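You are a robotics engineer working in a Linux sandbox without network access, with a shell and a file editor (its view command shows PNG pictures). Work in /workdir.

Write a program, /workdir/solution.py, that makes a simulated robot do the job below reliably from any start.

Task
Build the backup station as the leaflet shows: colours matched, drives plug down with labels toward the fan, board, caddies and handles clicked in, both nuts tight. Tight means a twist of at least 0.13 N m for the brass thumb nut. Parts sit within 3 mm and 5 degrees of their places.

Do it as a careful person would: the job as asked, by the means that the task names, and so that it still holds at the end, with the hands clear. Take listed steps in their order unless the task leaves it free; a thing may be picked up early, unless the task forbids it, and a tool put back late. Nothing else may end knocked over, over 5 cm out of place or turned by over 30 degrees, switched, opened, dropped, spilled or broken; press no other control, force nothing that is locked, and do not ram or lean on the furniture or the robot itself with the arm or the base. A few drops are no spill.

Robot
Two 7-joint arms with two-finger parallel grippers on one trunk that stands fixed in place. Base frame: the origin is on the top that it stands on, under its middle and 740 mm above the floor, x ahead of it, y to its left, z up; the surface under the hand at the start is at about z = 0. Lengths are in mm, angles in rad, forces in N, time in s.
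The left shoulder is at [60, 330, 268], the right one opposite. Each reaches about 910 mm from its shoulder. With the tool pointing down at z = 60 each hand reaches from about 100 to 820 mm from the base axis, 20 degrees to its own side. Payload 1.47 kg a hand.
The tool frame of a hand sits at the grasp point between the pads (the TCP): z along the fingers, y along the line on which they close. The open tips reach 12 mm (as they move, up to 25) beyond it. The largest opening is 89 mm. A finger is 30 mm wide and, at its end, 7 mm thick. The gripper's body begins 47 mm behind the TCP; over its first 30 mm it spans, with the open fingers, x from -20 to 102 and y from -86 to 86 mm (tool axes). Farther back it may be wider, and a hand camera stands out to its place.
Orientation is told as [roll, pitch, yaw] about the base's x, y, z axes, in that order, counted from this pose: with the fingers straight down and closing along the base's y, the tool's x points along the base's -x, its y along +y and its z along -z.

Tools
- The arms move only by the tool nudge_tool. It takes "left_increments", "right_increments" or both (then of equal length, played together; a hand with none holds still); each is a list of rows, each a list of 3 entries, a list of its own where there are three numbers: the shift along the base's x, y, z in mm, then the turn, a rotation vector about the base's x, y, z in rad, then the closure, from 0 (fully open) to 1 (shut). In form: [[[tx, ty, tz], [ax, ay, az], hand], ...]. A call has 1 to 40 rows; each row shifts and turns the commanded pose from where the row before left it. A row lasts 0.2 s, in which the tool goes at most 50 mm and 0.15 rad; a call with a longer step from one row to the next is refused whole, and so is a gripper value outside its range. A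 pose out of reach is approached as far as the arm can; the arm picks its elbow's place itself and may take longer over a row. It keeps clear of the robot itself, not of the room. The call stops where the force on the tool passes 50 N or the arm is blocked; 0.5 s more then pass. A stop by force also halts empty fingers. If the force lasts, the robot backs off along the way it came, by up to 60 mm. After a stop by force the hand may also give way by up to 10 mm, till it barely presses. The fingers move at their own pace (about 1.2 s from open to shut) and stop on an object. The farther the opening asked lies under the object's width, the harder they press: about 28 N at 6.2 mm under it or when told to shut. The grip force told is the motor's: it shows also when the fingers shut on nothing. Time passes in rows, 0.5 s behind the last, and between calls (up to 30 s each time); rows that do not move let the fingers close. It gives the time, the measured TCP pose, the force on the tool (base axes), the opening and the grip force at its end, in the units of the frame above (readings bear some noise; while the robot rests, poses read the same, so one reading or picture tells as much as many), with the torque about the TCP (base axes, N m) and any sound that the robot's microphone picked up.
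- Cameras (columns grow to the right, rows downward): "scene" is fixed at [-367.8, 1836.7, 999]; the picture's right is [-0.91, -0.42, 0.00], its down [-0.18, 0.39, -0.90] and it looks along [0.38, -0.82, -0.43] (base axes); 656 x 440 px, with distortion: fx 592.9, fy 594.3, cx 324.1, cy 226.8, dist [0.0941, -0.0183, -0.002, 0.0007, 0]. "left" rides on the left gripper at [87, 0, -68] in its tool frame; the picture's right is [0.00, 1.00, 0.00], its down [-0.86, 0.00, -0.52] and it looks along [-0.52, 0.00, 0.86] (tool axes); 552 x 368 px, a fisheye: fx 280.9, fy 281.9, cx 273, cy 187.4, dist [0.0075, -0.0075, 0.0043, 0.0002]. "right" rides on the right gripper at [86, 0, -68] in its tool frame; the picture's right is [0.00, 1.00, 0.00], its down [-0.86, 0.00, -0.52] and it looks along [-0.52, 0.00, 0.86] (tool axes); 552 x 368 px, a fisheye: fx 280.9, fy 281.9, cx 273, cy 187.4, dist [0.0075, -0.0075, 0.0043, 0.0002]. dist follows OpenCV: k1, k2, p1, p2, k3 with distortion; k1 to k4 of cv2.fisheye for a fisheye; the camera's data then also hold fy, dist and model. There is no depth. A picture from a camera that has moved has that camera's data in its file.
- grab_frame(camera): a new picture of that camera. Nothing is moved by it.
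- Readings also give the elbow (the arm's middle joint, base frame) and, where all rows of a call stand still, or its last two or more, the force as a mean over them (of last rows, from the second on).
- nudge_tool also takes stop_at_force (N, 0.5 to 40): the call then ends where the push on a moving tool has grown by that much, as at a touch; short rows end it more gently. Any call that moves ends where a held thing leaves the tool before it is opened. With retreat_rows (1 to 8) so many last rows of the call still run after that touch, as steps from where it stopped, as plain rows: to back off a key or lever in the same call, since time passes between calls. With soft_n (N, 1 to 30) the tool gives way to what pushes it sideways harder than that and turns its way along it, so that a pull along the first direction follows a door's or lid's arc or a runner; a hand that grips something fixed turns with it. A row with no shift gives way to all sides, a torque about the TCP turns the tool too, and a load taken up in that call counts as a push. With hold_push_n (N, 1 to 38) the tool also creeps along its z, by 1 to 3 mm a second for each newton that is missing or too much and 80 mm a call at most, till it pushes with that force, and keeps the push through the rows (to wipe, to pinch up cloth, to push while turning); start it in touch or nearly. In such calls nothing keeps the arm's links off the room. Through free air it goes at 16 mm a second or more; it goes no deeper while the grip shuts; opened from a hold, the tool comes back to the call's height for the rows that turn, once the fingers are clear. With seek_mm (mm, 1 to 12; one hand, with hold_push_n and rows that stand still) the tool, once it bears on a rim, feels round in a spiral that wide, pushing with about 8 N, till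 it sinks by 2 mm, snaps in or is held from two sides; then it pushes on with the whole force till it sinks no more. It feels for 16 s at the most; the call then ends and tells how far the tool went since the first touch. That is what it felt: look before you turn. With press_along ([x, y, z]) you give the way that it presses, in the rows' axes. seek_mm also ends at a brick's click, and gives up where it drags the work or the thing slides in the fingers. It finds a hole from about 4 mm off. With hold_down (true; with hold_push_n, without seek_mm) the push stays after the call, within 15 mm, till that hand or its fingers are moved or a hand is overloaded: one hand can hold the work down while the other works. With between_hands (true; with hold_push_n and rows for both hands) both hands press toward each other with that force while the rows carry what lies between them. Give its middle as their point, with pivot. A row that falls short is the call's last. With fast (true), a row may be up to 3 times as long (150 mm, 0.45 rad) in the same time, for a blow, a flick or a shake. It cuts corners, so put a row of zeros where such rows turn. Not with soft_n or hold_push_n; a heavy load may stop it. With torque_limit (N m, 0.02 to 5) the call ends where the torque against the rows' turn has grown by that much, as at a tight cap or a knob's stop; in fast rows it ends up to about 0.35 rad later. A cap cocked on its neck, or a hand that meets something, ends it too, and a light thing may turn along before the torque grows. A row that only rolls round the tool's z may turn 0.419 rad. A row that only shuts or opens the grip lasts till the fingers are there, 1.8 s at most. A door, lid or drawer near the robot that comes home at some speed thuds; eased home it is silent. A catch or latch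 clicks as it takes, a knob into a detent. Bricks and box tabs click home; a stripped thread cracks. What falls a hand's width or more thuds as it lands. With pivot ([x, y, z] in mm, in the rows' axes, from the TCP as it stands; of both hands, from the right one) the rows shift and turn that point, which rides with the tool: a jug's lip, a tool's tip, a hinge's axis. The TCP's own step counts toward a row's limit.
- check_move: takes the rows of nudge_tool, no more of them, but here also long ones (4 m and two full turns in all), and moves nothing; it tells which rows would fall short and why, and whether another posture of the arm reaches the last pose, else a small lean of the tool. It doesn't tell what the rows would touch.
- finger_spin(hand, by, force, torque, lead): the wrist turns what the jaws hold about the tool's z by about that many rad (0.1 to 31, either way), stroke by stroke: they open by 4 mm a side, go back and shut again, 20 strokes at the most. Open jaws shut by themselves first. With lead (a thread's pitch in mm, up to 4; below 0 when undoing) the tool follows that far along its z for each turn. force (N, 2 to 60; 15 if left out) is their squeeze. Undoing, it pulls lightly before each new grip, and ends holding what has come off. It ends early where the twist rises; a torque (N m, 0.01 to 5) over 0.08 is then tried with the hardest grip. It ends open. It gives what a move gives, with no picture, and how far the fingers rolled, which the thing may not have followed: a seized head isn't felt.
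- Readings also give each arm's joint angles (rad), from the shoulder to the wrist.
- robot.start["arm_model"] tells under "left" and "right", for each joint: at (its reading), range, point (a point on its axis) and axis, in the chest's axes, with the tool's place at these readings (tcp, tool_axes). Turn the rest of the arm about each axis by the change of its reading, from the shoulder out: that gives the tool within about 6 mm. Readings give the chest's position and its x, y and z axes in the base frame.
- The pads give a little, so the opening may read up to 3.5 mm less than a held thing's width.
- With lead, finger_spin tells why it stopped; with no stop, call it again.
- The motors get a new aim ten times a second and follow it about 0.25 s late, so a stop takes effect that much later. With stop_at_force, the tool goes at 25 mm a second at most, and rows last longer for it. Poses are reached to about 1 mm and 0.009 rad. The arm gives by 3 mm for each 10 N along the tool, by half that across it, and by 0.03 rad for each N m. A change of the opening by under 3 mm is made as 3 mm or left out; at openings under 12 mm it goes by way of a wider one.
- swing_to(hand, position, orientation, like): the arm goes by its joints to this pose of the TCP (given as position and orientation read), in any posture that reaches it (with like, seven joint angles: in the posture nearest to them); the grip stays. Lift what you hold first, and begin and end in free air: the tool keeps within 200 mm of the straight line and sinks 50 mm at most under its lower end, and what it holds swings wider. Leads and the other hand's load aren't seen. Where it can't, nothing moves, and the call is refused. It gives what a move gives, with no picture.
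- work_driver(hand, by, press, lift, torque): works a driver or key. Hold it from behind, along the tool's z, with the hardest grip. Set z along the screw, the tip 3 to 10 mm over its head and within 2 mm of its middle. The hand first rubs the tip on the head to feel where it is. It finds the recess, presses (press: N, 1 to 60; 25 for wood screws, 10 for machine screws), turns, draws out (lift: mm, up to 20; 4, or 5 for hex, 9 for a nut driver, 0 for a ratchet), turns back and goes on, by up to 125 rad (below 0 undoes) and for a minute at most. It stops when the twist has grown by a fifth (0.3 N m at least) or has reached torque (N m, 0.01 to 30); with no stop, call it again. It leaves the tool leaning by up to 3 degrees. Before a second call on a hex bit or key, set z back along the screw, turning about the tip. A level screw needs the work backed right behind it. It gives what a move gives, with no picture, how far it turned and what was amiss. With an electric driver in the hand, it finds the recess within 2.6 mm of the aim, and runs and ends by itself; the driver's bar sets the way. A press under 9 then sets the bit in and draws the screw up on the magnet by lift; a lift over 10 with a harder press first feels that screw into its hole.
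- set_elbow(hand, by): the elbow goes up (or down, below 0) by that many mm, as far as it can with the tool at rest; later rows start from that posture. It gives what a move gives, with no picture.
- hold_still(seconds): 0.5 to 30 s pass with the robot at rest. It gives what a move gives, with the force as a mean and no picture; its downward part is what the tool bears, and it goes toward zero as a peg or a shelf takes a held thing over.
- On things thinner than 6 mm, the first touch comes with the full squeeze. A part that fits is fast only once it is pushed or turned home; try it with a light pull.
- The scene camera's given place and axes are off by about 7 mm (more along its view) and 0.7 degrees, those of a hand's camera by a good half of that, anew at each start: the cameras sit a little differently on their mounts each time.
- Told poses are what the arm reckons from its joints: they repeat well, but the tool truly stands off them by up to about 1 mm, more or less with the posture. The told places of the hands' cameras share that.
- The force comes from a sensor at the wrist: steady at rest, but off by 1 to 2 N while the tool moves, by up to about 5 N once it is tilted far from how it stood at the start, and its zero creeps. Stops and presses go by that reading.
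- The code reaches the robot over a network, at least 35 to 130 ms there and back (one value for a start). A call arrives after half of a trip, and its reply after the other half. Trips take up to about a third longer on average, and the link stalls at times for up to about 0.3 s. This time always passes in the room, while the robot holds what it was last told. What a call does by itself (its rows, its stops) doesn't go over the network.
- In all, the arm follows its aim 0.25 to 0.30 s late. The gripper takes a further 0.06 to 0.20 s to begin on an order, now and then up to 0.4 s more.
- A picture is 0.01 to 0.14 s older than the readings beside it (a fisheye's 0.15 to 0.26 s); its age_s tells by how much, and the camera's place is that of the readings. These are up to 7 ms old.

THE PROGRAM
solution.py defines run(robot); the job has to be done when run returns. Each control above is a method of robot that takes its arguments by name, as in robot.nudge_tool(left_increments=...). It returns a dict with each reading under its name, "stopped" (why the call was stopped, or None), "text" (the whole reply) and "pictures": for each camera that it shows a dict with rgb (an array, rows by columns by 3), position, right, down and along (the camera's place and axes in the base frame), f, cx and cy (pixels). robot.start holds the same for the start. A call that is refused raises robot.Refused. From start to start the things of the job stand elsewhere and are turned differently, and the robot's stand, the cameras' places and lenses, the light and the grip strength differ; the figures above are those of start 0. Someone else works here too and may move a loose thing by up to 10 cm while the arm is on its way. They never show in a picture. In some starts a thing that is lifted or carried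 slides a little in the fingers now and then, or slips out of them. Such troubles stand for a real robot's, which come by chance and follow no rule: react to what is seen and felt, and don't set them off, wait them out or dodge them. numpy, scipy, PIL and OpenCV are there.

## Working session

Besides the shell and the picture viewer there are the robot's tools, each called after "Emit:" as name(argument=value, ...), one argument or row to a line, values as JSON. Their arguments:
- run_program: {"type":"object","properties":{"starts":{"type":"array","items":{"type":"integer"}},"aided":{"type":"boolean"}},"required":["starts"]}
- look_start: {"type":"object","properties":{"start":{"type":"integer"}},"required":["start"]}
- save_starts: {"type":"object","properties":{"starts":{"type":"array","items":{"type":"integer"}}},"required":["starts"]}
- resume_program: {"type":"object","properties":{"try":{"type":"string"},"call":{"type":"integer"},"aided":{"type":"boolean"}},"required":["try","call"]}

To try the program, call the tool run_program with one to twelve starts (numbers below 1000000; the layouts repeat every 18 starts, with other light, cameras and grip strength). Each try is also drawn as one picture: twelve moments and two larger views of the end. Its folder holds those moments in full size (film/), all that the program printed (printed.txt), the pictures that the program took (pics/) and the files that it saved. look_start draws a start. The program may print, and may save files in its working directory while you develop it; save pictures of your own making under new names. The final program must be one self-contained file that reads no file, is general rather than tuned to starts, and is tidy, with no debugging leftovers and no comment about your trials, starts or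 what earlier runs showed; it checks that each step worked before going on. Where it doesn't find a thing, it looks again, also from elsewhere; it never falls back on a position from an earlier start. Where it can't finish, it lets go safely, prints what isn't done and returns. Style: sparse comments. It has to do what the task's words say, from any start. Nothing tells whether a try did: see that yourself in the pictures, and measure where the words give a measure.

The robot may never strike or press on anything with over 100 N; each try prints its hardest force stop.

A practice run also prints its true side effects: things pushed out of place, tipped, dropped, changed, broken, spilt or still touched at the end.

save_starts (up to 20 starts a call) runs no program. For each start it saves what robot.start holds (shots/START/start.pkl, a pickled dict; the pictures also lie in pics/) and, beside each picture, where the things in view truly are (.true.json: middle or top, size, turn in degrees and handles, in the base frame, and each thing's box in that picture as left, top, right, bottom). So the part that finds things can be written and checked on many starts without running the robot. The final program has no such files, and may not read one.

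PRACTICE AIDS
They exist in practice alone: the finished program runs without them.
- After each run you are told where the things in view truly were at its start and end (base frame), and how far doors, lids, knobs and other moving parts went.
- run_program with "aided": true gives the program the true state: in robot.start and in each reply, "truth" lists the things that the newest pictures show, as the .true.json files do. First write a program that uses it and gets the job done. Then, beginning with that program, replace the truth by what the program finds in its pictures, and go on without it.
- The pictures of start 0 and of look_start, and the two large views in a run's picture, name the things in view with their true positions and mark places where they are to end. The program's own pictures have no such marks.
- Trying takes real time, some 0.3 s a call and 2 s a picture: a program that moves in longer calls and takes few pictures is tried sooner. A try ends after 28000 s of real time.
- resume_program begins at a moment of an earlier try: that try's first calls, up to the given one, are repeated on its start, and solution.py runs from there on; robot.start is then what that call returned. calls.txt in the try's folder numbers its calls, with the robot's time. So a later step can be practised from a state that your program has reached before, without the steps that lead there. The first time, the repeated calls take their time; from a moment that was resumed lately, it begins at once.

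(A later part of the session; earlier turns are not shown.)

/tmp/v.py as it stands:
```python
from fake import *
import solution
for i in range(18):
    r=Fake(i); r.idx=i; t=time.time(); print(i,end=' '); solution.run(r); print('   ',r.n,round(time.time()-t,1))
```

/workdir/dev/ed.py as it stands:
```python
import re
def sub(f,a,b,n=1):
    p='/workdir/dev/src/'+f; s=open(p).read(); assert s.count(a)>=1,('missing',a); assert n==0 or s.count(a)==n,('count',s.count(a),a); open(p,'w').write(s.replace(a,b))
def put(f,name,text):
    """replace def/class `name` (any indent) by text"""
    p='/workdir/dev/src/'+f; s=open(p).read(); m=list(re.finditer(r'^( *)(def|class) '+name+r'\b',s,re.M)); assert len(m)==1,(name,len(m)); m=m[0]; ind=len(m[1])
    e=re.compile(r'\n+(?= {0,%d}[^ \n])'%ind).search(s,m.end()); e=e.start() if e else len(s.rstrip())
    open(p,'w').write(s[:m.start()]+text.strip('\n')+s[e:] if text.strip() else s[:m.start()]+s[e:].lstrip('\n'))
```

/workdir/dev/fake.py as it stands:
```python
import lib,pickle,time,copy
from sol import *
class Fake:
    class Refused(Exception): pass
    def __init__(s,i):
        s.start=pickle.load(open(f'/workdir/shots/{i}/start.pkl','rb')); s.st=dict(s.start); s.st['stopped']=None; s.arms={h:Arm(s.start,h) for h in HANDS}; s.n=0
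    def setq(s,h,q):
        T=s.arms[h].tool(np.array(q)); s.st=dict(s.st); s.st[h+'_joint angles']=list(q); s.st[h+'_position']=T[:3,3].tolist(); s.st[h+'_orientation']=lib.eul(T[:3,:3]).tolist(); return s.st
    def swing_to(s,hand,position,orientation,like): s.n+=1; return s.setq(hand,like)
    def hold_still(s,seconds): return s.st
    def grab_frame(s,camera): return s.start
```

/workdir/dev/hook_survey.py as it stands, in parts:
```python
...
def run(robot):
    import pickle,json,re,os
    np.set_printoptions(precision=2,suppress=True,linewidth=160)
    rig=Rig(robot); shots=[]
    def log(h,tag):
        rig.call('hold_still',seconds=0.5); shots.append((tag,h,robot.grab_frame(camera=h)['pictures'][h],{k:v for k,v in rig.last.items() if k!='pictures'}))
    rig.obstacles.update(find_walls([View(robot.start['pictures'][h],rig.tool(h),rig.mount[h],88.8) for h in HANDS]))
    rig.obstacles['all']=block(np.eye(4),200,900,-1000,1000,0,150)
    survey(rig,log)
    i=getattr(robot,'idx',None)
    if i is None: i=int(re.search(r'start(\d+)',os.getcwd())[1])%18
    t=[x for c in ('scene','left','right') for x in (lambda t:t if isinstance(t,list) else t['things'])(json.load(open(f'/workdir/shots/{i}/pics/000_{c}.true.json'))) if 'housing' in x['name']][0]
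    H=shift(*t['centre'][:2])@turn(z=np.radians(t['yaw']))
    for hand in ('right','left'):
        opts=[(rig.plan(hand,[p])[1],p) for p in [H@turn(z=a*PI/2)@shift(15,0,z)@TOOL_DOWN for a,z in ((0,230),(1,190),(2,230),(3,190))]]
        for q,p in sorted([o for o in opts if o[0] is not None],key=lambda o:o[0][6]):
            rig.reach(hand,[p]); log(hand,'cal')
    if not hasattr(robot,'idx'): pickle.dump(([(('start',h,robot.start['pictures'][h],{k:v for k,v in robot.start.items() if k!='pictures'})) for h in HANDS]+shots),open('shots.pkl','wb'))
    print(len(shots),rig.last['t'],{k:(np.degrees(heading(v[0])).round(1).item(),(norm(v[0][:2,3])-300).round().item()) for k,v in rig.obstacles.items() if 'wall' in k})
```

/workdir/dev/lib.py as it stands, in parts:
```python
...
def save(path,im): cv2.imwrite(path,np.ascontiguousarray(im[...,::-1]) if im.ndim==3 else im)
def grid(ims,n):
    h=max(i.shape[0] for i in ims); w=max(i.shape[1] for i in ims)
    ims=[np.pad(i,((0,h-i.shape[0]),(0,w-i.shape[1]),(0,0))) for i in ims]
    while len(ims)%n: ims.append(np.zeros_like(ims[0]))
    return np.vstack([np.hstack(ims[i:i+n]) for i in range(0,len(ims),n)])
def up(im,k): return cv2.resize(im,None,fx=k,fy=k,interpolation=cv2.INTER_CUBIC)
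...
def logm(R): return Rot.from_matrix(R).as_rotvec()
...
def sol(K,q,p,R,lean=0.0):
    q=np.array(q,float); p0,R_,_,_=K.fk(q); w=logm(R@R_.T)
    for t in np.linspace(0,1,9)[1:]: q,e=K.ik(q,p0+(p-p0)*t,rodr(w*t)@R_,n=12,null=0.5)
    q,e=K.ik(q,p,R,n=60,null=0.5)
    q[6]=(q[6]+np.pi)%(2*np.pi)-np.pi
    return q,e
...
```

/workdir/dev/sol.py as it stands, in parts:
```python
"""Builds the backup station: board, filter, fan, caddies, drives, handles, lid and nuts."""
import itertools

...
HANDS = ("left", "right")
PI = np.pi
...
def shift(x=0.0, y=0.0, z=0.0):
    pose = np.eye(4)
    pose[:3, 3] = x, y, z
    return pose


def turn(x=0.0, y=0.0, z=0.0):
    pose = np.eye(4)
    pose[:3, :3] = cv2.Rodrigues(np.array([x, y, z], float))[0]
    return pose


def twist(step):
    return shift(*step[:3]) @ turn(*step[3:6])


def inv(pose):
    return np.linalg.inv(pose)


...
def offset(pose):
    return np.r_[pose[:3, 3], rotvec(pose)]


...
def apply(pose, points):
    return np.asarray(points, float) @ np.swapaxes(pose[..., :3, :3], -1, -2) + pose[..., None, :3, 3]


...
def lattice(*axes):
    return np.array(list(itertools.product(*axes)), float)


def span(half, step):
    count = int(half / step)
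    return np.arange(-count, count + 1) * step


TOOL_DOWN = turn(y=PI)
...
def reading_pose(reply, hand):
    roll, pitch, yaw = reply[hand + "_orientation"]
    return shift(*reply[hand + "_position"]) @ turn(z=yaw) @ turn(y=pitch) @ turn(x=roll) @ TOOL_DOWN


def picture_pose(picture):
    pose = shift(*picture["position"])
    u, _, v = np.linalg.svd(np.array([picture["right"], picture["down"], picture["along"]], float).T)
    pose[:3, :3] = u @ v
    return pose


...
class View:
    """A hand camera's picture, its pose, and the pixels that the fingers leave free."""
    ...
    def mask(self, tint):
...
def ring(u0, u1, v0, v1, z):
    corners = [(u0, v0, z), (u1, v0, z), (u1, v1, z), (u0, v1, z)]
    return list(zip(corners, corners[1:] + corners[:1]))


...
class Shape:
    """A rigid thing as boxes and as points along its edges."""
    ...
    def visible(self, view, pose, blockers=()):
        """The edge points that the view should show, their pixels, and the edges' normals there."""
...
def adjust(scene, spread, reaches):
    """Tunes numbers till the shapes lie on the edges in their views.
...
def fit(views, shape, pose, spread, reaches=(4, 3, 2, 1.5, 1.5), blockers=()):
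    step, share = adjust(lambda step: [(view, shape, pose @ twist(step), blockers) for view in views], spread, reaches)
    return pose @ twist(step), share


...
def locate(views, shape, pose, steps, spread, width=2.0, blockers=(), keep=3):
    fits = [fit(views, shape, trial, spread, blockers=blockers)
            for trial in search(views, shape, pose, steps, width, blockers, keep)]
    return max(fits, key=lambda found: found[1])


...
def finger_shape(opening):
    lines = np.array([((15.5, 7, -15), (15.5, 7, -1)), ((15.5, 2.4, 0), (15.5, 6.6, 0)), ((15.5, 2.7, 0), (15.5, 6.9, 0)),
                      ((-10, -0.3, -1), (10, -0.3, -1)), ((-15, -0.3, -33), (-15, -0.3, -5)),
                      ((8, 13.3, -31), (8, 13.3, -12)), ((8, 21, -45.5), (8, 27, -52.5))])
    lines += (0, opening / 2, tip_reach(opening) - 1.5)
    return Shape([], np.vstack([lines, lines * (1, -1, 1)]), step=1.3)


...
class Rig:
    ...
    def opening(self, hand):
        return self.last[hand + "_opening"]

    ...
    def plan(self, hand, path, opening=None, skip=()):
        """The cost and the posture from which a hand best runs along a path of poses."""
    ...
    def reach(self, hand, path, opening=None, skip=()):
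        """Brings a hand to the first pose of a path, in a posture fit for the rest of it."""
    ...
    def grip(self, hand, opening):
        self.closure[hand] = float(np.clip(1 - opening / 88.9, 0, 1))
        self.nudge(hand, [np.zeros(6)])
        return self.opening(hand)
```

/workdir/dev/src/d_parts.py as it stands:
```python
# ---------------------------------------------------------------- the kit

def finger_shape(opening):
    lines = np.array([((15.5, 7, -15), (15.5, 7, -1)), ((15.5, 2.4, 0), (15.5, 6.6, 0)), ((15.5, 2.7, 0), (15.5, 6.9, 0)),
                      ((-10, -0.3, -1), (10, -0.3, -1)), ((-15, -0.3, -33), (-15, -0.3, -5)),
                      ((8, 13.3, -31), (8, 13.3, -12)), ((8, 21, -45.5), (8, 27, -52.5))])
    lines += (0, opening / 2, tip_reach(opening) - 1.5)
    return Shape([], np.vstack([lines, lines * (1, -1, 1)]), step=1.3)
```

Emit:
run_program(
  starts=[0,3,13],
)

```text
start 0: the program crashed; ended at 29 s after 24 calls; force stops 0; side effects: none; picture: runs/006_start0/film.png
truly, at the start (base frame, mm): backup station housing middle [458.0, -16.0, 68.0], turned -98.0 degrees; backup drive middle [498.0, 317.0, 56.0], turned -94.0 degrees; backup drive middle [495.0, 279.0, 56.0], turned 86.0 degrees; backup drive middle [493.0, 241.0, 56.0], turned 86.0 degrees; backup drive middle [490.0, 204.0, 56.0], turned -94.0 degrees; case fan middle [487.0, 160.0, 46.0], turned -94.0 degrees; dust filter middle [384.0, -446.0, 55.0], turned -87.0 degrees; station lid middle [270.0, -6.0, 21.0], turned 24.0 degrees; red caddy middle [376.0, -278.0, 52.0], turned -87.0 degrees; red caddy handle middle [651.0, 238.0, 8.0], turned -12.0 degrees; yellow caddy middle [381.0, -367.0, 52.0], turned -87.0 degrees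; yellow caddy handle middle [305.0, 356.0, 8.0], turned -132.0 degrees; green caddy middle [374.0, -233.0, 52.0], turned -87.0 degrees; green caddy handle middle [363.0, 141.0, 8.0], turned 107.0 degrees; blue caddy middle [378.0, -323.0, 52.0], turned -87.0 degrees; blue caddy handle middle [249.0, 212.0, 8.0], turned -137.0 degrees
truly, at the end (base frame, mm): backup station housing middle [458.0, -16.0, 68.0], turned -98.0 degrees; backup drive middle [498.0, 317.0, 56.0], turned -94.0 degrees; backup drive middle [495.0, 279.0, 56.0], turned 86.0 degrees; backup drive middle [493.0, 241.0, 56.0], turned 86.0 degrees; backup drive middle [490.0, 204.0, 56.0], turned -94.0 degrees; case fan middle [487.0, 160.0, 46.0], turned -94.0 degrees; dust filter middle [384.0, -446.0, 55.0], turned -87.0 degrees; station lid middle [270.0, -6.0, 21.0], turned 24.0 degrees; red caddy middle [376.0, -278.0, 52.0], turned -87.0 degrees; red caddy handle middle [651.0, 238.0, 8.0], turned -12.0 degrees; yellow caddy middle [381.0, -367.0, 52.0], turned -87.0 degrees; yellow caddy handle middle [305.0, 356.0, 8.0], turned -132.0 degrees; green caddy middle [374.0, -233.0, 52.0], turned -87.0 degrees; green caddy handle middle [363.0, 141.0, 8.0], turned 107.0 degrees; blue caddy middle [378.0, -323.0, 52.0], turned -87.0 degrees; blue caddy handle middle [249.0, 212.0, 8.0], turned -137.0 degrees
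Traceback (most recent call last):
  File "solution.py", line 692, in run
    t=[x for c in ('scene','left','right') for x in (lambda t:t if isinstance(t,list) else t['things'])(json.load(open(f'/workdir/shots/{i}/pics/000_{c}.true.json'))) if 'housing' in x['name']][0]
                                                                                                                  ~~~~^^^^^^^^^^^^^^^^^^^^^^^^^^^^^^^^^^^^^^^^^^^^^^
FileNotFoundError: [Errno 2] No such file or directory: '/workdir/shots/<function Robot.__getattr__.<locals>.call at 0x7f1491e13920>/pics/000_scene.true.json'

start 3: the program crashed; ended at 30 s after 26 calls; force stops 0; side effects: none; picture: runs/006_start3/film.png
truly, at the start (base frame, mm): backup station housing middle [426.0, 80.0, 68.0], turned -73.0 degrees; backup drive middle [418.0, 429.0, 56.0], turned -88.0 degrees; backup drive middle [419.0, 391.0, 56.0], turned 92.0 degrees; backup drive middle [420.0, 353.0, 56.0], turned 92.0 degrees; backup drive middle [421.0, 315.0, 56.0], turned -88.0 degrees; case fan middle [423.0, 271.0, 46.0], turned -88.0 degrees; dust filter middle [501.0, -325.0, 55.0], turned -68.0 degrees; station lid middle [210.0, -4.0, 21.0], turned -134.0 degrees; red caddy middle [438.0, -168.0, 52.0], turned -68.0 degrees; red caddy handle middle [525.0, 229.0, 8.0], turned -171.0 degrees; yellow caddy middle [472.0, -252.0, 52.0], turned -68.0 degrees; yellow caddy handle middle [148.0, 218.0, 8.0], turned 127.0 degrees; green caddy middle [421.0, -127.0, 52.0], turned -68.0 degrees; green caddy handle middle [465.0, 567.0, 8.0], turned 60.0 degrees; blue caddy middle [455.0, -210.0, 52.0], turned -68.0 degrees; blue caddy handle middle [272.0, 212.0, 8.0], turned -70.0 degrees
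truly, at the end (base frame, mm): backup station housing middle [426.0, 80.0, 68.0], turned -73.0 degrees; backup drive middle [418.0, 429.0, 56.0], turned -88.0 degrees; backup drive middle [419.0, 391.0, 56.0], turned 92.0 degrees; backup drive middle [420.0, 353.0, 56.0], turned 92.0 degrees; backup drive middle [421.0, 315.0, 56.0], turned -88.0 degrees; case fan middle [423.0, 271.0, 46.0], turned -88.0 degrees; dust filter middle [501.0, -325.0, 55.0], turned -68.0 degrees; station lid middle [210.0, -4.0, 21.0], turned -134.0 degrees; red caddy middle [438.0, -168.0, 52.0], turned -68.0 degrees; red caddy handle middle [525.0, 229.0, 8.0], turned -171.0 degrees; yellow caddy middle [472.0, -252.0, 52.0], turned -68.0 degrees; yellow caddy handle middle [148.0, 218.0, 8.0], turned 127.0 degrees; green caddy middle [421.0, -127.0, 52.0], turned -68.0 degrees; green caddy handle middle [465.0, 567.0, 8.0], turned 60.0 degrees; blue caddy middle [455.0, -210.0, 52.0], turned -68.0 degrees; blue caddy handle middle [272.0, 212.0, 8.0], turned -70.0 degrees
Traceback (most recent call last):
  File "solution.py", line 692, in run
    t=[x for c in ('scene','left','right') for x in (lambda t:t if isinstance(t,list) else t['things'])(json.load(open(f'/workdir/shots/{i}/pics/000_{c}.true.json'))) if 'housing' in x['name']][0]
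                                                                                                                  ~~~~^^^^^^^^^^^^^^^^^^^^^^^^^^^^^^^^^^^^^^^^^^^^^^
FileNotFoundError: [Errno 2] No such file or directory: '/workdir/shots/<function Robot.__getattr__.<locals>.call at 0x7faa7315b920>/pics/000_scene.true.json'

start 13: the program crashed; ended at 37 s after 30 calls; force stops 0; side effects: none; picture: runs/006_start13/film.png
truly, at the start (base frame, mm): backup station housing middle [478.0, -301.0, 68.0], turned -70.0 degrees; backup drive middle [432.0, 24.0, 56.0], turned -82.0 degrees; backup drive middle [438.0, -14.0, 56.0], turned 98.0 degrees; backup drive middle [443.0, -52.0, 56.0], turned 98.0 degrees; backup drive middle [449.0, -89.0, 56.0], turned -82.0 degrees; case fan middle [455.0, -133.0, 46.0], turned -82.0 degrees; dust filter middle [497.0, -668.0, 55.0], turned -87.0 degrees; station lid middle [303.0, -415.0, 21.0], turned -112.0 degrees; red caddy middle [487.0, -499.0, 52.0], turned -87.0 degrees; red caddy handle middle [372.0, 178.0, 8.0], turned 105.0 degrees; yellow caddy middle [492.0, -589.0, 52.0], turned -87.0 degrees; yellow caddy handle middle [269.0, 59.0, 8.0], turned -91.0 degrees; green caddy middle [485.0, -454.0, 52.0], turned -87.0 degrees; green caddy handle middle [289.0, -158.0, 8.0], turned 91.0 degrees; blue caddy middle [490.0, -544.0, 52.0], turned -87.0 degrees; blue caddy handle middle [313.0, 112.0, 8.0], turned -93.0 degrees
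truly, at the end (base frame, mm): backup station housing middle [478.0, -301.0, 68.0], turned -70.0 degrees; backup drive middle [432.0, 24.0, 56.0], turned -82.0 degrees; backup drive middle [438.0, -14.0, 56.0], turned 98.0 degrees; backup drive middle [443.0, -52.0, 56.0], turned 98.0 degrees; backup drive middle [449.0, -89.0, 56.0], turned -82.0 degrees; case fan middle [455.0, -133.0, 46.0], turned -82.0 degrees; dust filter middle [497.0, -668.0, 55.0], turned -87.0 degrees; station lid middle [303.0, -415.0, 21.0], turned -112.0 degrees; red caddy middle [487.0, -499.0, 52.0], turned -87.0 degrees; red caddy handle middle [372.0, 178.0, 8.0], turned 105.0 degrees; yellow caddy middle [492.0, -589.0, 52.0], turned -87.0 degrees; yellow caddy handle middle [269.0, 59.0, 8.0], turned -91.0 degrees; green caddy middle [485.0, -454.0, 52.0], turned -87.0 degrees; green caddy handle middle [289.0, -158.0, 8.0], turned 91.0 degrees; blue caddy middle [490.0, -544.0, 52.0], turned -87.0 degrees; blue caddy handle middle [313.0, 112.0, 8.0], turned -93.0 degrees
Traceback (most recent call last):
  File "solution.py", line 692, in run
    t=[x for c in ('scene','left','right') for x in (lambda t:t if isinstance(t,list) else t['things'])(json.load(open(f'/workdir/shots/{i}/pics/000_{c}.true.json'))) if 'housing' in x['name']][0]
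                                                                                                                  ~~~~^^^^^^^^^^^^^^^^^^^^^^^^^^^^^^^^^^^^^^^^^^^^^^
FileNotFoundError: [Errno 2] No such file or directory: '/workdir/shots/<function Robot.__getattr__.<locals>.call at 0x7f6ba6fb7920>/pics/000_scene.true.json'
```

```bash
cd /workdir/dev; python3 - <<'E'
s=open('hook_survey.py').read()
s=s.replace("i=getattr(robot,'idx',None)","i=vars(robot).get('idx')").replace("not hasattr(robot,'idx')","'idx' not in vars(robot)")
s=s.replace(" if 'housing' in x['name']][0]","]; al=t; t=[x for x in al if 'housing' in x['name']][0]")
s=s.replace("    if 'idx' not","""    for names in (('red caddy','yellow caddy','dust filter'),('case fan','backup drive')):
      for n in names:
        t=[x for x in al if x['name']==n][0]; yaw=np.radians(t['yaw']%180-180)
        p=shift(*t['centre'][:2])@turn(z=yaw)@shift(0,-10,200)@turn(z=-PI/2)@TOOL_DOWN
        hand=min(HANDS,key=lambda h:rig.plan(h,[p],30)[0])
        if rig.opening(hand)>35: rig.grip(hand,30)
        try: rig.reach(hand,[p]); log(hand,n)
        except Trouble as e: print(n,e)
    if 'idx' not""")
open('hook_survey.py','w').write(s)
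E
sed -i 's/    def hold_still/    def nudge_tool(s,**k):\n        h=[h for h in HANDS if h+"_increments" in k][0]; q=np.array([s.st[h+"_joint angles"]])\n        for t,r,c in k[h+"_increments"]:\n            T=s.arms[h].tool(q[0]); p=T[:3,3]+t; T=turn(*r)@T; T[:3,3]=p; q=s.arms[h].follow(q,T)\n        s.setq(h,q[0]); s.st[h+"_opening"]=88.9*(1-c); return s.st\n    def hold_still/' fake.py
./mk hook_survey.py; ./py /tmp/v.py | grep -v wall | tr '\n' ';'
```

```text
    23 0.5;    23 0.4;    25 0.3;    27 1.1;    22 0.3;    23 0.5;    23 0.5;    24 0.5;    23 0.5;    24 0.5;    24 0.5;    19 0.2;    23 0.3;    19 0.2;    24 0.5;    24 0.3;    22 0.3;    19 0.2;
```

Emit:
run_program(
  starts=[0,3,13,7,9,12,16,17],
)

```text
start 0: the program ran to its end; ended at 86 s after 67 calls; force stops 0; side effects: none; picture: runs/007_start0/film.png
truly, at the start (base frame, mm): backup station housing middle [458.0, -16.0, 68.0], turned -98.0 degrees; backup drive middle [498.0, 317.0, 56.0], turned -94.0 degrees; backup drive middle [495.0, 279.0, 56.0], turned 86.0 degrees; backup drive middle [493.0, 241.0, 56.0], turned 86.0 degrees; backup drive middle [490.0, 204.0, 56.0], turned -94.0 degrees; case fan middle [487.0, 160.0, 46.0], turned -94.0 degrees; dust filter middle [384.0, -446.0, 55.0], turned -87.0 degrees; station lid middle [270.0, -6.0, 21.0], turned 24.0 degrees; red caddy middle [376.0, -278.0, 52.0], turned -87.0 degrees; red caddy handle middle [651.0, 238.0, 8.0], turned -12.0 degrees; yellow caddy middle [381.0, -367.0, 52.0], turned -87.0 degrees; yellow caddy handle middle [305.0, 356.0, 8.0], turned -132.0 degrees; green caddy middle [374.0, -233.0, 52.0], turned -87.0 degrees; green caddy handle middle [363.0, 141.0, 8.0], turned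 107.0 degrees; blue caddy middle [378.0, -323.0, 52.0], turned -87.0 degrees; blue caddy handle middle [249.0, 212.0, 8.0], turned -137.0 degrees
truly, at the end (base frame, mm): backup station housing middle [458.0, -16.0, 68.0], turned -98.0 degrees; backup drive middle [498.0, 317.0, 56.0], turned -94.0 degrees; backup drive middle [495.0, 279.0, 56.0], turned 86.0 degrees; backup drive middle [493.0, 241.0, 56.0], turned 86.0 degrees; backup drive middle [490.0, 204.0, 56.0], turned -94.0 degrees; case fan middle [487.0, 160.0, 46.0], turned -94.0 degrees; dust filter middle [384.0, -446.0, 55.0], turned -87.0 degrees; station lid middle [270.0, -6.0, 21.0], turned 24.0 degrees; red caddy middle [376.0, -278.0, 52.0], turned -87.0 degrees; red caddy handle middle [651.0, 238.0, 8.0], turned -12.0 degrees; yellow caddy middle [381.0, -367.0, 52.0], turned -87.0 degrees; yellow caddy handle middle [305.0, 356.0, 8.0], turned -132.0 degrees; green caddy middle [374.0, -233.0, 52.0], turned -87.0 degrees; green caddy handle middle [363.0, 141.0, 8.0], turned 107.0 degrees; blue caddy middle [378.0, -323.0, 52.0], turned -87.0 degrees; blue caddy handle middle [249.0, 212.0, 8.0], turned -137.0 degrees
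21 86.2 {'side wall': (-96.9, 481.0), 'front wall': (-6.3, 777.0)}

start 3: the program ran to its end; ended at 91 s after 71 calls; force stops 0; side effects: none; picture: runs/007_start3/film.png
truly, at the start (base frame, mm): backup station housing middle [426.0, 80.0, 68.0], turned -73.0 degrees; backup drive middle [418.0, 429.0, 56.0], turned -88.0 degrees; backup drive middle [419.0, 391.0, 56.0], turned 92.0 degrees; backup drive middle [420.0, 353.0, 56.0], turned 92.0 degrees; backup drive middle [421.0, 315.0, 56.0], turned -88.0 degrees; case fan middle [423.0, 271.0, 46.0], turned -88.0 degrees; dust filter middle [501.0, -325.0, 55.0], turned -68.0 degrees; station lid middle [210.0, -4.0, 21.0], turned -134.0 degrees; red caddy middle [438.0, -168.0, 52.0], turned -68.0 degrees; red caddy handle middle [525.0, 229.0, 8.0], turned -171.0 degrees; yellow caddy middle [472.0, -252.0, 52.0], turned -68.0 degrees; yellow caddy handle middle [148.0, 218.0, 8.0], turned 127.0 degrees; green caddy middle [421.0, -127.0, 52.0], turned -68.0 degrees; green caddy handle middle [465.0, 567.0, 8.0], turned 60.0 degrees; blue caddy middle [455.0, -210.0, 52.0], turned -68.0 degrees; blue caddy handle middle [272.0, 212.0, 8.0], turned -70.0 degrees
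truly, at the end (base frame, mm): backup station housing middle [426.0, 80.0, 68.0], turned -73.0 degrees; backup drive middle [418.0, 429.0, 56.0], turned -88.0 degrees; backup drive middle [419.0, 391.0, 56.0], turned 92.0 degrees; backup drive middle [420.0, 353.0, 56.0], turned 92.0 degrees; backup drive middle [421.0, 315.0, 56.0], turned -88.0 degrees; case fan middle [423.0, 271.0, 46.0], turned -88.0 degrees; dust filter middle [501.0, -325.0, 55.0], turned -68.0 degrees; station lid middle [210.0, -4.0, 21.0], turned -134.0 degrees; red caddy middle [438.0, -168.0, 52.0], turned -68.0 degrees; red caddy handle middle [525.0, 229.0, 8.0], turned -171.0 degrees; yellow caddy middle [472.0, -252.0, 52.0], turned -68.0 degrees; yellow caddy handle middle [148.0, 218.0, 8.0], turned 127.0 degrees; green caddy middle [421.0, -127.0, 52.0], turned -68.0 degrees; green caddy handle middle [465.0, 567.0, 8.0], turned 60.0 degrees; blue caddy middle [455.0, -210.0, 52.0], turned -68.0 degrees; blue caddy handle middle [272.0, 212.0, 8.0], turned -70.0 degrees
21 91.1 {'side wall': (-82.8, 475.0), 'front wall': (6.3, 793.0)}

start 13: the program ran to its end; ended at 74 s after 58 calls; force stops 0; side effects: none; picture: runs/007_start13/film.png
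truly, at the start (base frame, mm): backup station housing middle [478.0, -301.0, 68.0], turned -70.0 degrees; backup drive middle [432.0, 24.0, 56.0], turned -82.0 degrees; backup drive middle [438.0, -14.0, 56.0], turned 98.0 degrees; backup drive middle [443.0, -52.0, 56.0], turned 98.0 degrees; backup drive middle [449.0, -89.0, 56.0], turned -82.0 degrees; case fan middle [455.0, -133.0, 46.0], turned -82.0 degrees; dust filter middle [497.0, -668.0, 55.0], turned -87.0 degrees; station lid middle [303.0, -415.0, 21.0], turned -112.0 degrees; red caddy middle [487.0, -499.0, 52.0], turned -87.0 degrees; red caddy handle middle [372.0, 178.0, 8.0], turned 105.0 degrees; yellow caddy middle [492.0, -589.0, 52.0], turned -87.0 degrees; yellow caddy handle middle [269.0, 59.0, 8.0], turned -91.0 degrees; green caddy middle [485.0, -454.0, 52.0], turned -87.0 degrees; green caddy handle middle [289.0, -158.0, 8.0], turned 91.0 degrees; blue caddy middle [490.0, -544.0, 52.0], turned -87.0 degrees; blue caddy handle middle [313.0, 112.0, 8.0], turned -93.0 degrees
truly, at the end (base frame, mm): backup station housing middle [478.0, -301.0, 68.0], turned -70.0 degrees; backup drive middle [432.0, 24.0, 56.0], turned -82.0 degrees; backup drive middle [438.0, -14.0, 56.0], turned 98.0 degrees; backup drive middle [443.0, -52.0, 56.0], turned 98.0 degrees; backup drive middle [449.0, -89.0, 56.0], turned -82.0 degrees; case fan middle [455.0, -133.0, 46.0], turned -82.0 degrees; station lid middle [303.0, -415.0, 21.0], turned -112.0 degrees; red caddy middle [487.0, -499.0, 52.0], turned -87.0 degrees; red caddy handle middle [372.0, 178.0, 8.0], turned 105.0 degrees; yellow caddy handle middle [269.0, 59.0, 8.0], turned -91.0 degrees; green caddy middle [485.0, -454.0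, 52.0], turned -87.0 degrees; green caddy handle middle [289.0, -158.0, 8.0], turned 91.0 degrees; blue caddy middle [490.0, -544.0, 52.0], turned -87.0 degrees; blue caddy handle middle [313.0, 112.0, 8.0], turned -93.0 degrees; brass thumb nut middle [332.0, -571.0, 5.0], turned 125.0 degrees; drive rack middle [444.0, -55.0, 13.0], turned -82.0 degrees
19 74.0 {'side wall': (-86.8, 816.0), 'front wall': (2.9, 773.0)}

start 7: the program ran to its end; ended at 90 s after 68 calls; force stops 0; side effects: none; picture: runs/007_start7/film.png
truly, at the start (base frame, mm): backup station housing middle [390.0, -96.0, 68.0], turned -92.0 degrees; backup drive middle [474.0, 274.0, 56.0], turned -104.0 degrees; backup drive middle [465.0, 237.0, 56.0], turned 76.0 degrees; backup drive middle [455.0, 201.0, 56.0], turned 76.0 degrees; backup drive middle [446.0, 164.0, 56.0], turned -104.0 degrees; case fan middle [435.0, 121.0, 46.0], turned -104.0 degrees; dust filter middle [323.0, -455.0, 55.0], turned -100.0 degrees; station lid middle [204.0, 99.0, 21.0], turned 165.0 degrees; red caddy middle [351.0, -289.0, 52.0], turned -100.0 degrees; red caddy handle middle [262.0, -121.0, 8.0], turned -153.0 degrees; yellow caddy middle [336.0, -377.0, 52.0], turned -100.0 degrees; yellow caddy handle middle [278.0, 189.0, 10.0], turned -132.0 degrees; green caddy middle [359.0, -244.0, 52.0], turned -100.0 degrees; green caddy handle middle [235.0, 330.0, 8.0], turned 93.0 degrees; blue caddy middle [344.0, -333.0, 52.0], turned -100.0 degrees; blue caddy handle middle [311.0, 241.0, 10.0], turned -105.0 degrees
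truly, at the end (base frame, mm): backup station housing middle [390.0, -96.0, 68.0], turned -92.0 degrees; backup drive middle [474.0, 274.0, 56.0], turned -104.0 degrees; backup drive middle [465.0, 237.0, 56.0], turned 76.0 degrees; backup drive middle [455.0, 201.0, 56.0], turned 76.0 degrees; backup drive middle [446.0, 164.0, 56.0], turned -104.0 degrees; case fan middle [435.0, 121.0, 46.0], turned -104.0 degrees; dust filter middle [323.0, -455.0, 55.0], turned -100.0 degrees; station lid middle [204.0, 99.0, 21.0], turned 165.0 degrees; red caddy middle [351.0, -289.0, 52.0], turned -100.0 degrees; red caddy handle middle [262.0, -121.0, 8.0], turned -153.0 degrees; yellow caddy middle [336.0, -377.0, 52.0], turned -100.0 degrees; yellow caddy handle middle [278.0, 189.0, 10.0], turned -132.0 degrees; green caddy middle [359.0, -244.0, 52.0], turned -100.0 degrees; green caddy handle middle [235.0, 330.0, 8.0], turned 93.0 degrees; blue caddy middle [344.0, -333.0, 52.0], turned -100.0 degrees; blue caddy handle middle [311.0, 241.0, 10.0], turned -105.0 degrees
21 89.8 {'side wall': (-99.5, 514.0), 'front wall': (-10.0, 704.0)}

start 9: the program ran to its end; ended at 84 s after 68 calls; force stops 0; side effects: none; picture: runs/007_start9/film.png
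truly, at the start (base frame, mm): backup station housing middle [473.0, -23.0, 68.0], turned 99.0 degrees; backup drive middle [522.0, 310.0, 56.0], turned -88.0 degrees; backup drive middle [523.0, 272.0, 56.0], turned 92.0 degrees; backup drive middle [525.0, 234.0, 56.0], turned 92.0 degrees; backup drive middle [526.0, 196.0, 56.0], turned -88.0 degrees; case fan middle [528.0, 153.0, 46.0], turned -88.0 degrees; dust filter middle [439.0, -401.0, 55.0], turned -72.0 degrees; station lid middle [214.0, -42.0, 21.0], turned -104.0 degrees; red caddy middle [388.0, -240.0, 52.0], turned -72.0 degrees; red caddy handle middle [261.0, 226.0, 8.0], turned 65.0 degrees; yellow caddy middle [415.0, -326.0, 52.0], turned -72.0 degrees; yellow caddy handle middle [325.0, 150.0, 8.0], turned 106.0 degrees; green caddy middle [374.0, -197.0, 52.0], turned -72.0 degrees; green caddy handle middle [174.0, 315.0, 8.0], turned 139.0 degrees; blue caddy middle [402.0, -283.0, 52.0], turned -72.0 degrees; blue caddy handle middle [367.0, 252.0, 8.0], turned 104.0 degrees
truly, at the end (base frame, mm): backup station housing middle [473.0, -23.0, 68.0], turned 99.0 degrees; backup drive middle [522.0, 310.0, 56.0], turned -88.0 degrees; backup drive middle [523.0, 272.0, 56.0], turned 92.0 degrees; backup drive middle [525.0, 234.0, 56.0], turned 92.0 degrees; backup drive middle [526.0, 196.0, 56.0], turned -88.0 degrees; case fan middle [528.0, 153.0, 46.0], turned -88.0 degrees; dust filter middle [439.0, -401.0, 55.0], turned -72.0 degrees; station lid middle [214.0, -42.0, 21.0], turned -104.0 degrees; red caddy middle [388.0, -240.0, 52.0], turned -72.0 degrees; red caddy handle middle [261.0, 226.0, 8.0], turned 65.0 degrees; yellow caddy middle [415.0, -326.0, 52.0],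 turned -72.0 degrees; yellow caddy handle middle [325.0, 150.0, 8.0], turned 106.0 degrees; green caddy middle [374.0, -197.0, 52.0], turned -72.0 degrees; green caddy handle middle [174.0, 315.0, 8.0], turned 139.0 degrees; blue caddy middle [402.0, -283.0, 52.0], turned -72.0 degrees; blue caddy handle middle [367.0, 252.0, 8.0], turned 104.0 degrees
21 83.5 {'side wall': (-96.0, 488.0), 'front wall': (-6.6, 789.0)}

start 12: the program ran to its end; ended at 85 s after 67 calls; force stops 0; side effects: none; picture: runs/007_start12/film.png
truly, at the start (base frame, mm): backup station housing middle [429.0, 10.0, 68.0], turned -75.0 degrees; backup drive middle [357.0, 370.0, 56.0], turned -90.0 degrees; backup drive middle [357.0, 332.0, 56.0], turned 90.0 degrees; backup drive middle [357.0, 294.0, 56.0], turned 90.0 degrees; backup drive middle [357.0, 256.0, 56.0], turned -90.0 degrees; case fan middle [358.0, 212.0, 46.0], turned -90.0 degrees; dust filter middle [533.0, -350.0, 55.0], turned -84.0 degrees; station lid middle [299.0, 25.0, 21.0], turned -85.0 degrees; red caddy middle [515.0, -182.0, 52.0], turned -84.0 degrees; red caddy handle middle [126.0, 136.0, 8.0], turned -86.0 degrees; yellow caddy middle [524.0, -272.0, 52.0], turned -84.0 degrees; yellow caddy handle middle [217.0, 209.0, 8.0], turned 42.0 degrees; green caddy middle [510.0, -138.0, 52.0], turned -84.0 degrees; green caddy handle middle [194.0, 4.0, 8.0], turned 171.0 degrees; blue caddy middle [519.0, -227.0, 52.0], turned -84.0 degrees; blue caddy handle middle [114.0, 190.0, 8.0], turned 109.0 degrees
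truly, at the end (base frame, mm): backup station housing middle [429.0, 10.0, 68.0], turned -75.0 degrees; backup drive middle [357.0, 370.0, 56.0], turned -90.0 degrees; backup drive middle [357.0, 332.0, 56.0], turned 90.0 degrees; backup drive middle [357.0, 294.0, 56.0], turned 90.0 degrees; backup drive middle [357.0, 256.0, 56.0], turned -90.0 degrees; case fan middle [358.0, 212.0, 46.0], turned -90.0 degrees; dust filter middle [533.0, -350.0, 55.0], turned -84.0 degrees; station lid middle [299.0, 25.0, 21.0], turned -85.0 degrees; red caddy middle [515.0, -182.0, 52.0], turned -84.0 degrees; red caddy handle middle [126.0, 136.0, 8.0], turned -86.0 degrees; yellow caddy middle [524.0, -272.0, 52.0], turned -84.0 degrees; yellow caddy handle middle [217.0, 209.0, 8.0], turned 42.0 degrees; green caddy middle [510.0, -138.0, 52.0], turned -84.0 degrees; green caddy handle middle [194.0, 4.0, 8.0], turned 171.0 degrees; blue caddy middle [519.0, -227.0, 52.0], turned -84.0 degrees; blue caddy handle middle [114.0, 190.0, 8.0], turned 109.0 degrees
21 84.5 {'side wall': (-79.4, 570.0), 'front wall': (10.9, 764.0)}

start 16: the program ran to its end; ended at 88 s after 66 calls; force stops 0; side effects: none; picture: runs/007_start16/film.png
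truly, at the start (base frame, mm): backup station housing middle [403.0, -47.0, 68.0], turned -94.0 degrees; backup drive middle [442.0, 277.0, 56.0], turned -102.0 degrees; backup drive middle [433.0, 240.0, 56.0], turned 78.0 degrees; backup drive middle [425.0, 202.0, 56.0], turned 78.0 degrees; backup drive middle [417.0, 165.0, 56.0], turned -102.0 degrees; case fan middle [408.0, 122.0, 46.0], turned -102.0 degrees; dust filter middle [328.0, -474.0, 55.0], turned -101.0 degrees; station lid middle [190.0, -70.0, 21.0], turned -142.0 degrees; red caddy middle [361.0, -308.0, 52.0], turned -101.0 degrees; red caddy handle middle [275.0, 185.0, 8.0], turned 101.0 degrees; yellow caddy middle [343.0, -396.0, 52.0], turned -101.0 degrees; yellow caddy handle middle [573.0, 256.0, 8.0], turned -140.0 degrees; green caddy middle [369.0, -264.0, 52.0], turned -101.0 degrees; green caddy handle middle [310.0, 327.0, 8.0], turned -119.0 degrees; blue caddy middle [352.0, -352.0, 52.0], turned -101.0 degrees; blue caddy handle middle [239.0, 98.0, 8.0], turned -100.0 degrees
truly, at the end (base frame, mm): backup station housing middle [403.0, -47.0, 68.0], turned -94.0 degrees; backup drive middle [442.0, 277.0, 56.0], turned -102.0 degrees; backup drive middle [433.0, 240.0, 56.0], turned 78.0 degrees; backup drive middle [425.0, 202.0, 56.0], turned 78.0 degrees; backup drive middle [417.0, 165.0, 56.0], turned -102.0 degrees; case fan middle [408.0, 122.0, 46.0], turned -102.0 degrees; dust filter middle [328.0, -474.0, 55.0], turned -101.0 degrees; station lid middle [190.0, -70.0, 21.0], turned -142.0 degrees; red caddy middle [361.0, -308.0, 52.0], turned -101.0 degrees; red caddy handle middle [275.0, 185.0, 8.0], turned 101.0 degrees; yellow caddy middle [343.0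, -396.0, 52.0], turned -101.0 degrees; yellow caddy handle middle [573.0, 256.0, 8.0], turned -140.0 degrees; green caddy middle [369.0, -264.0, 52.0], turned -101.0 degrees; green caddy handle middle [310.0, 327.0, 8.0], turned -119.0 degrees; blue caddy middle [352.0, -352.0, 52.0], turned -101.0 degrees; blue caddy handle middle [239.0, 98.0, 8.0], turned -100.0 degrees
21 87.8 {'side wall': (-96.3, 532.0), 'front wall': (-6.3, 712.0)}

start 17: the program ran to its end; ended at 70 s after 58 calls; force stops 0; side effects: none; picture: runs/007_start17/film.png
truly, at the start (base frame, mm): backup station housing middle [483.0, -367.0, 68.0], turned 91.0 degrees; backup drive middle [492.0, -33.0, 56.0], turned -91.0 degrees; backup drive middle [492.0, -71.0, 56.0], turned 89.0 degrees; backup drive middle [491.0, -109.0, 56.0], turned 89.0 degrees; backup drive middle [491.0, -147.0, 56.0], turned -91.0 degrees; case fan middle [490.0, -191.0, 46.0], turned -91.0 degrees; dust filter middle [527.0, -744.0, 55.0], turned -85.0 degrees; station lid middle [342.0, -430.0, 21.0], turned -81.0 degrees; red caddy middle [513.0, -575.0, 52.0], turned -85.0 degrees; red caddy handle middle [330.0, -179.0, 8.0], turned 36.0 degrees; yellow caddy middle [521.0, -665.0, 52.0], turned -85.0 degrees; yellow caddy handle middle [240.0, -58.0, 8.0], turned -30.0 degrees; green caddy middle [510.0, -530.0, 52.0], turned -85.0 degrees; green caddy handle middle [371.0, -73.0, 8.0], turned 104.0 degrees; blue caddy middle [517.0, -620.0, 52.0], turned -85.0 degrees; blue caddy handle middle [217.0, -261.0, 8.0], turned -148.0 degrees
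truly, at the end (base frame, mm): backup station housing middle [483.0, -367.0, 68.0], turned 91.0 degrees; backup drive middle [492.0, -33.0, 56.0], turned -91.0 degrees; backup drive middle [492.0, -71.0, 56.0], turned 89.0 degrees; backup drive middle [491.0, -109.0, 56.0], turned 89.0 degrees; backup drive middle [491.0, -147.0, 56.0], turned -91.0 degrees; case fan middle [490.0, -191.0, 46.0], turned -91.0 degrees; dust filter middle [527.0, -744.0, 55.0], turned -85.0 degrees; station lid middle [342.0, -430.0, 21.0], turned -81.0 degrees; red caddy middle [513.0, -575.0, 52.0], turned -85.0 degrees; red caddy handle middle [330.0, -179.0, 8.0], turned 36.0 degrees; yellow caddy middle [521.0, -665.0, 52.0], turned -85.0 degrees; yellow caddy handle middle [240.0, -58.0, 8.0], turned -30.0 degrees; green caddy middle [510.0, -530.0, 52.0], turned -85.0 degrees; green caddy handle middle [371.0, -73.0, 8.0], turned 104.0 degrees; blue caddy middle [517.0, -620.0, 52.0], turned -85.0 degrees; blue caddy handle middle [217.0, -261.0, 8.0], turned -148.0 degrees
19 70.3 {'side wall': (-88.0, 910.0), 'front wall': (1.7, 774.0)}
```

```bash
cd /workdir/dev
cat >> src/d_parts.py <<'E'


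RIM = 100.0
STUD = 104.0
BAYS = {"blue": 32.0, "green": 4.0, "yellow": -24.0, "red": -52.0}


def housing_shape():
    walls = [(-112, 112, s * 41, s * 45, 0, RIM) for s in (-1, 1)] + [(s * 95.7, s * 112, -45, 45, 0, RIM) for s in (-1, 1)]
    studs = [(s * (STUD - 5), s * (STUD + 5), -5, 5, RIM, RIM + 35) for s in (-1, 1)]
    lines = ring(-112, 112, -45, 45, RIM) + [((u, -40, RIM), (u, 40, RIM)) for u in (-95.7, 95.7)]
    lines += [((u, v, 10), (u, v, RIM)) for u in (-112, 112) for v in (-45, 45)]
    marks = []
    for bay, edge, s in itertools.product(BAYS.values(), (-8.7, 8.7), (-1, 1)):
        u = bay + edge
        marks += [((u, s * 42.5, RIM), (u, s * 44.5, RIM)), ((u, s * 45, RIM - 1), (u, s * 45, RIM - 9))]
    return Shape(walls + studs, lines, marks)


HOUSING = housing_shape()
E
cat >> src/e_find.py <<'E'


MOUNT_DOUBT = (2.5, 2.5, 6, 0.008, 0.008, 0.008)
ARM_DOUBT = (0.4, 0.4, 0.4, 0.0015, 0.0015, 0.0015)


def finger_view(view):
    whole = copy.copy(view)
    whole.free = np.pad(np.ones_like(view.free)[3:-3, 3:-3], 3)
    return whole


def mount_from_fingers(view):
    """Where the camera sits on its hand, told from the outline of the open fingers."""
    fingers = finger_shape(view.opening)
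    mount = inv(view.tool) @ view.pose
    fingers.points, fingers.tangents = apply(inv(mount), fingers.points), fingers.tangents @ mount[:3, :3]
    steps = lattice(span(9, 1), span(9, 1), span(18, 1.5), [0], [0], [0])
    return mount @ inv(locate([finger_view(view)], fingers, view.pose, steps, MOUNT_DOUBT, 3)[0]) @ view.pose


def mount_from_housing(views, housing):
    """The camera's mount and the housing's pose, from views of the housing all round."""
    fingers, wholes = finger_shape(views[0].opening), [finger_view(view) for view in views]

    def scene(numbers):
        terms, undo = [], inv(twist(numbers[:6]))
        for view, whole, error in zip(views, wholes, numbers[12:].reshape(-1, 6)):
            seeming = view.pose @ undo @ inv(view.pose) @ view.tool
            terms += [(whole, fingers, seeming, ()),
                      (view, HOUSING, seeming @ twist(error) @ inv(view.tool) @ housing @ twist(numbers[6:12]), ())]
        return terms

    spread = np.r_[MOUNT_DOUBT, 3, 3, 0.7, 0.001, 0.001, 0.02, np.tile(ARM_DOUBT, len(views))]
    numbers, share = adjust(scene, spread, (7, 5, 4, 3, 2, 1.5, 1.5))
    return inv(views[0].tool) @ views[0].pose @ twist(numbers[:6]), housing @ twist(numbers[6:12]), share
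E
sed -i 's/^import itertools/import copy\nimport itertools/' src/a_geo.py; ./mk
cat > data.py <<'E'
import lib,pickle,time,json,glob
from lib import save,grid,up
from sol import *
import sol
STARTS=[0,3,7,9,12,13,16,17]
def truth(i):
    o={}
    for c in ('scene','left','right'):
        t=json.load(open(f'/workdir/shots/{i%18}/pics/000_{c}.true.json'))
        for x in (t if isinstance(t,list) else t['things']): o[x['name'],tuple(x['centre'])]=x
    return list(o.values())
def tpose(x,z=0): return shift(*x['centre'][:2],z)@turn(z=np.radians(x['yaw']))
def get(i,n): return [x for x in truth(i) if x['name']==n]
def load(i,cal=True):
    S=pickle.load(open(f'/workdir/runs/007_start{i}/shots.pkl','rb')); M={}; H=tpose(get(i,'backup station housing')[0]); info={}
    def mk(s,m):
        v=View(s[2],reading_pose(s[3],s[1]),m,s[3][s[1]+'_opening']); v.tag=s[0]; v.hand=s[1]; return v
    for s in S[:2]:
        h=s[1]; M[h]=mount_from_fingers(mk(s,inv(reading_pose(s[3],h))@picture_pose(s[2])))
        vs=[mk(x,M[h]) for x in S if x[:2]==('cal',h)]
        if vs and cal: m,hh,sh=mount_from_housing(vs,H); info[h]=(M[h],m,hh,sh,H); M[h]=m
    return [mk(s,M[s[1]]) for s in S],info
def img(v,g=0.75): return (255*np.clip(v.rgb if hasattr(v,'rgb') else v,0,1)**g).astype(np.uint8)
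def draw(v,items,k=3,crop=True,pad=15,size=None,g=0.6,box=None):
    im=up(img(v,g),k); al=[]
    for n,it in enumerate(items):
        uv=(it[0].visible(v,*it[1:])[1]+.5)*k-.5; al.append(uv)
        for u in uv.round().astype(int): im[u[1]:u[1]+2,u[0]:u[0]+2]=[(255,0,255),(0,255,255),(255,128,0)][n%3]
    if box is not None: im=im[box[1]*k:box[3]*k,box[0]*k:box[2]*k]
    elif crop and len(al[0]):
        al=al[0] if crop==1 else np.vstack(al); a=np.maximum(al.min(0)-pad*k,0).astype(int); b=(al.max(0)+pad*k).astype(int); im=im[a[1]:b[1],a[0]:b[0]]
    if size: f=size/max(im.shape); im=cv2.resize(im,None,fx=f,fy=f,interpolation=cv2.INTER_AREA)
    return np.ascontiguousarray(im)
def mv(m): return np.r_[m[:3,3],lib.logm(m[:3,:3]@lib.CAMR.T)*1000]
def off(p): return (offset(p)*[1,1,1,1e3,1e3,1e3]).round(1)
E
cat > /tmp/v.py <<'E'
from data import *
D=[]
for i in STARTS:
    t=time.time(); V,info=load(i)
    for h,(m0,m,hh,sh,H) in info.items():
        vs=[v for v in V if v.tag=='cal' and v.hand==h]
        per=np.array([offset(inv(hh)@fit([v],HOUSING,hh,(2,2,2,.002,.002,.01),(2,1.5,1.5))[0]) for v in vs])
        print(i,h[0],mv(m).round(1),(mv(m)-mv(m0)).round(1),off(inv(H)@hh),round(sh,2),per[:,:3].std(0),round(time.time()-t,1))
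E
./py /tmp/v.py
```

```text
0 l [ 92.8   1.6 -73.9  -9.8   5.4   1.9] [ 0.2 -0.6  0.2 -5.1 -0.1 -1.7] [ -0.5   0.2   0.4  -0.7   0.6 -13.7] 0.79 [0.14 0.36 0.26] 0.9
0 r [ 83.2  -0.7 -63.8  -2.4   0.3   3.5] [ 0.3  0.2  0.4  0.7 -4.8  0.9] [-0.4 -0.6  0.4 -0.8  0.4 -5.5] 0.83 [0.14 0.51 0.15] 0.9
3 l [ 89.6   1.3 -71.    3.1   7.3   4.2] [-1.  -0.1 -1.3 -1.  12.8  0.7] [ -0.2   0.1   0.6   0.    0.5 -11.9] 0.78 [0.15 0.28 0.17] 0.8
3 r [ 83.8   0.7 -65.6   8.4  -1.8   5.3] [ 0.3  0.6 -0.1  6.1 -3.2  2.5] [  0.4  -0.3  -0.4  -0.2   0.6 -20.1] 0.75 [0.37 0.35 0.34] 0.8
7 l [ 84.9   3.9 -65.   -1.3  -1.6  -3.5] [ 0.3 -0.5  0.3 -2.1 -3.7 -3.2] [-0.1  0.8  0.4  0.1 -0.1 -2.1] 0.8 [0.26 0.25 0.25] 0.8
7 r [ 87.7  -2.6 -70.6   0.2  -3.   -2. ] [ 0.4 -0.2  0.7  0.6 -7.3 -2.3] [-0.2  0.5  0.4 -0.   0.2  0.8] 0.75 [0.35 0.32 0.3 ] 0.9
9 l [ 85.9   0.6 -72.8   1.3   0.6   9.7] [-0.1  1.2 -0.3  5.1  3.6  7.6] [-0.3  0.4  0.2 -0.3 -0.  -7.3] 0.79 [0.11 0.41 0.21] 0.9
9 r [ 84.9   0.9 -71.5   3.2  -0.2  -1. ] [ 0.1  0.3  0.1  0.9 -1.1  1.8] [-1.2  0.7  0.4 -0.1  0.2 -0.1] 0.81 [0.07 0.33 0.22] 0.9
12 l [ 84.   -1.9 -66.1  -1.3  -0.2   3. ] [ 0.   0.1 -0.   1.  -0.3  0.3] [-0.6 -0.1  0.5  0.3  0.5 -7.7] 0.81 [0.21 0.5  0.18] 0.8
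12 r [ 79.4   3.8 -60.8  -4.3   8.2  -0.3] [-0.3 -0.4 -0.6 -3.3  6.6 -2. ] [-0.2  0.3  0.6  0.3  0.5 -5.6] 0.85 [0.14 0.49 0.22] 0.8
13 r [ 81.5  -1.5 -64.6  -1.6   3.2  -5.6] [-0.  -0.5 -0.1 -3.6  0.7 -2.6] [ 0.2 -0.1  0.8 -0.1  0.  -4.3] 0.86 [0.11 0.28 0.17] 0.7
16 l [ 84.5  -2.2 -72.5  -8.1  -4.4  -2.8] [ 0.4 -0.7  0.4 -7.1 -5.  -2.3] [ 0.1  1.1 -0.5  0.1  0.   2.5] 0.81 [0.26 0.44 0.29] 0.8
16 r [ 86.3   1.2 -67.7  -8.4   2.3  -0.9] [ 0.3 -0.5  1.8 -4.  -3.2 -2. ] [-0.1  0.2 -1.  -0.2 -0.  -9.1] 0.83 [0.26 0.27 0.09] 0.9
17 r [ 91.5  -1.2 -73.9   0.1  -5.5   1. ] [ 0.5  0.1 -0.4  0.3 -6.3  1.1] [-0.3 -0.4  0.2  0.2  0.2  4.7] 0.75 [0.14 0.23 0.31] 0.6
```

```bash
cd /workdir/dev; cat >> data.py <<'E'
PAL=dict(table=(0,70,70),dark=(60,0,60),white=(255,255,255),wood=(160,90,20),red=(255,0,0),yellow=(255,255,0),green=(0,255,0),blue=(60,60,255))
def classes(v):
    o=np.full(v.rgb.shape,120,np.uint8)*(v.free[...,None]>0)
    for k,c in PAL.items(): o[v.mask(k)>0]=c
    return o.astype(np.uint8)
E
cat > /tmp/v.py <<'E'
from data import *
ims=[]
for i,ids in ((0,(2,7,17)),(7,(5,18,20))):
    V,info=load(i); ims+=[img(V[k]) for k in ids]+[classes(V[k]) for k in ids]
save('/tmp/a.png',grid(ims,3))
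E
./py /tmp/v.py
```

```text
(no output)
```

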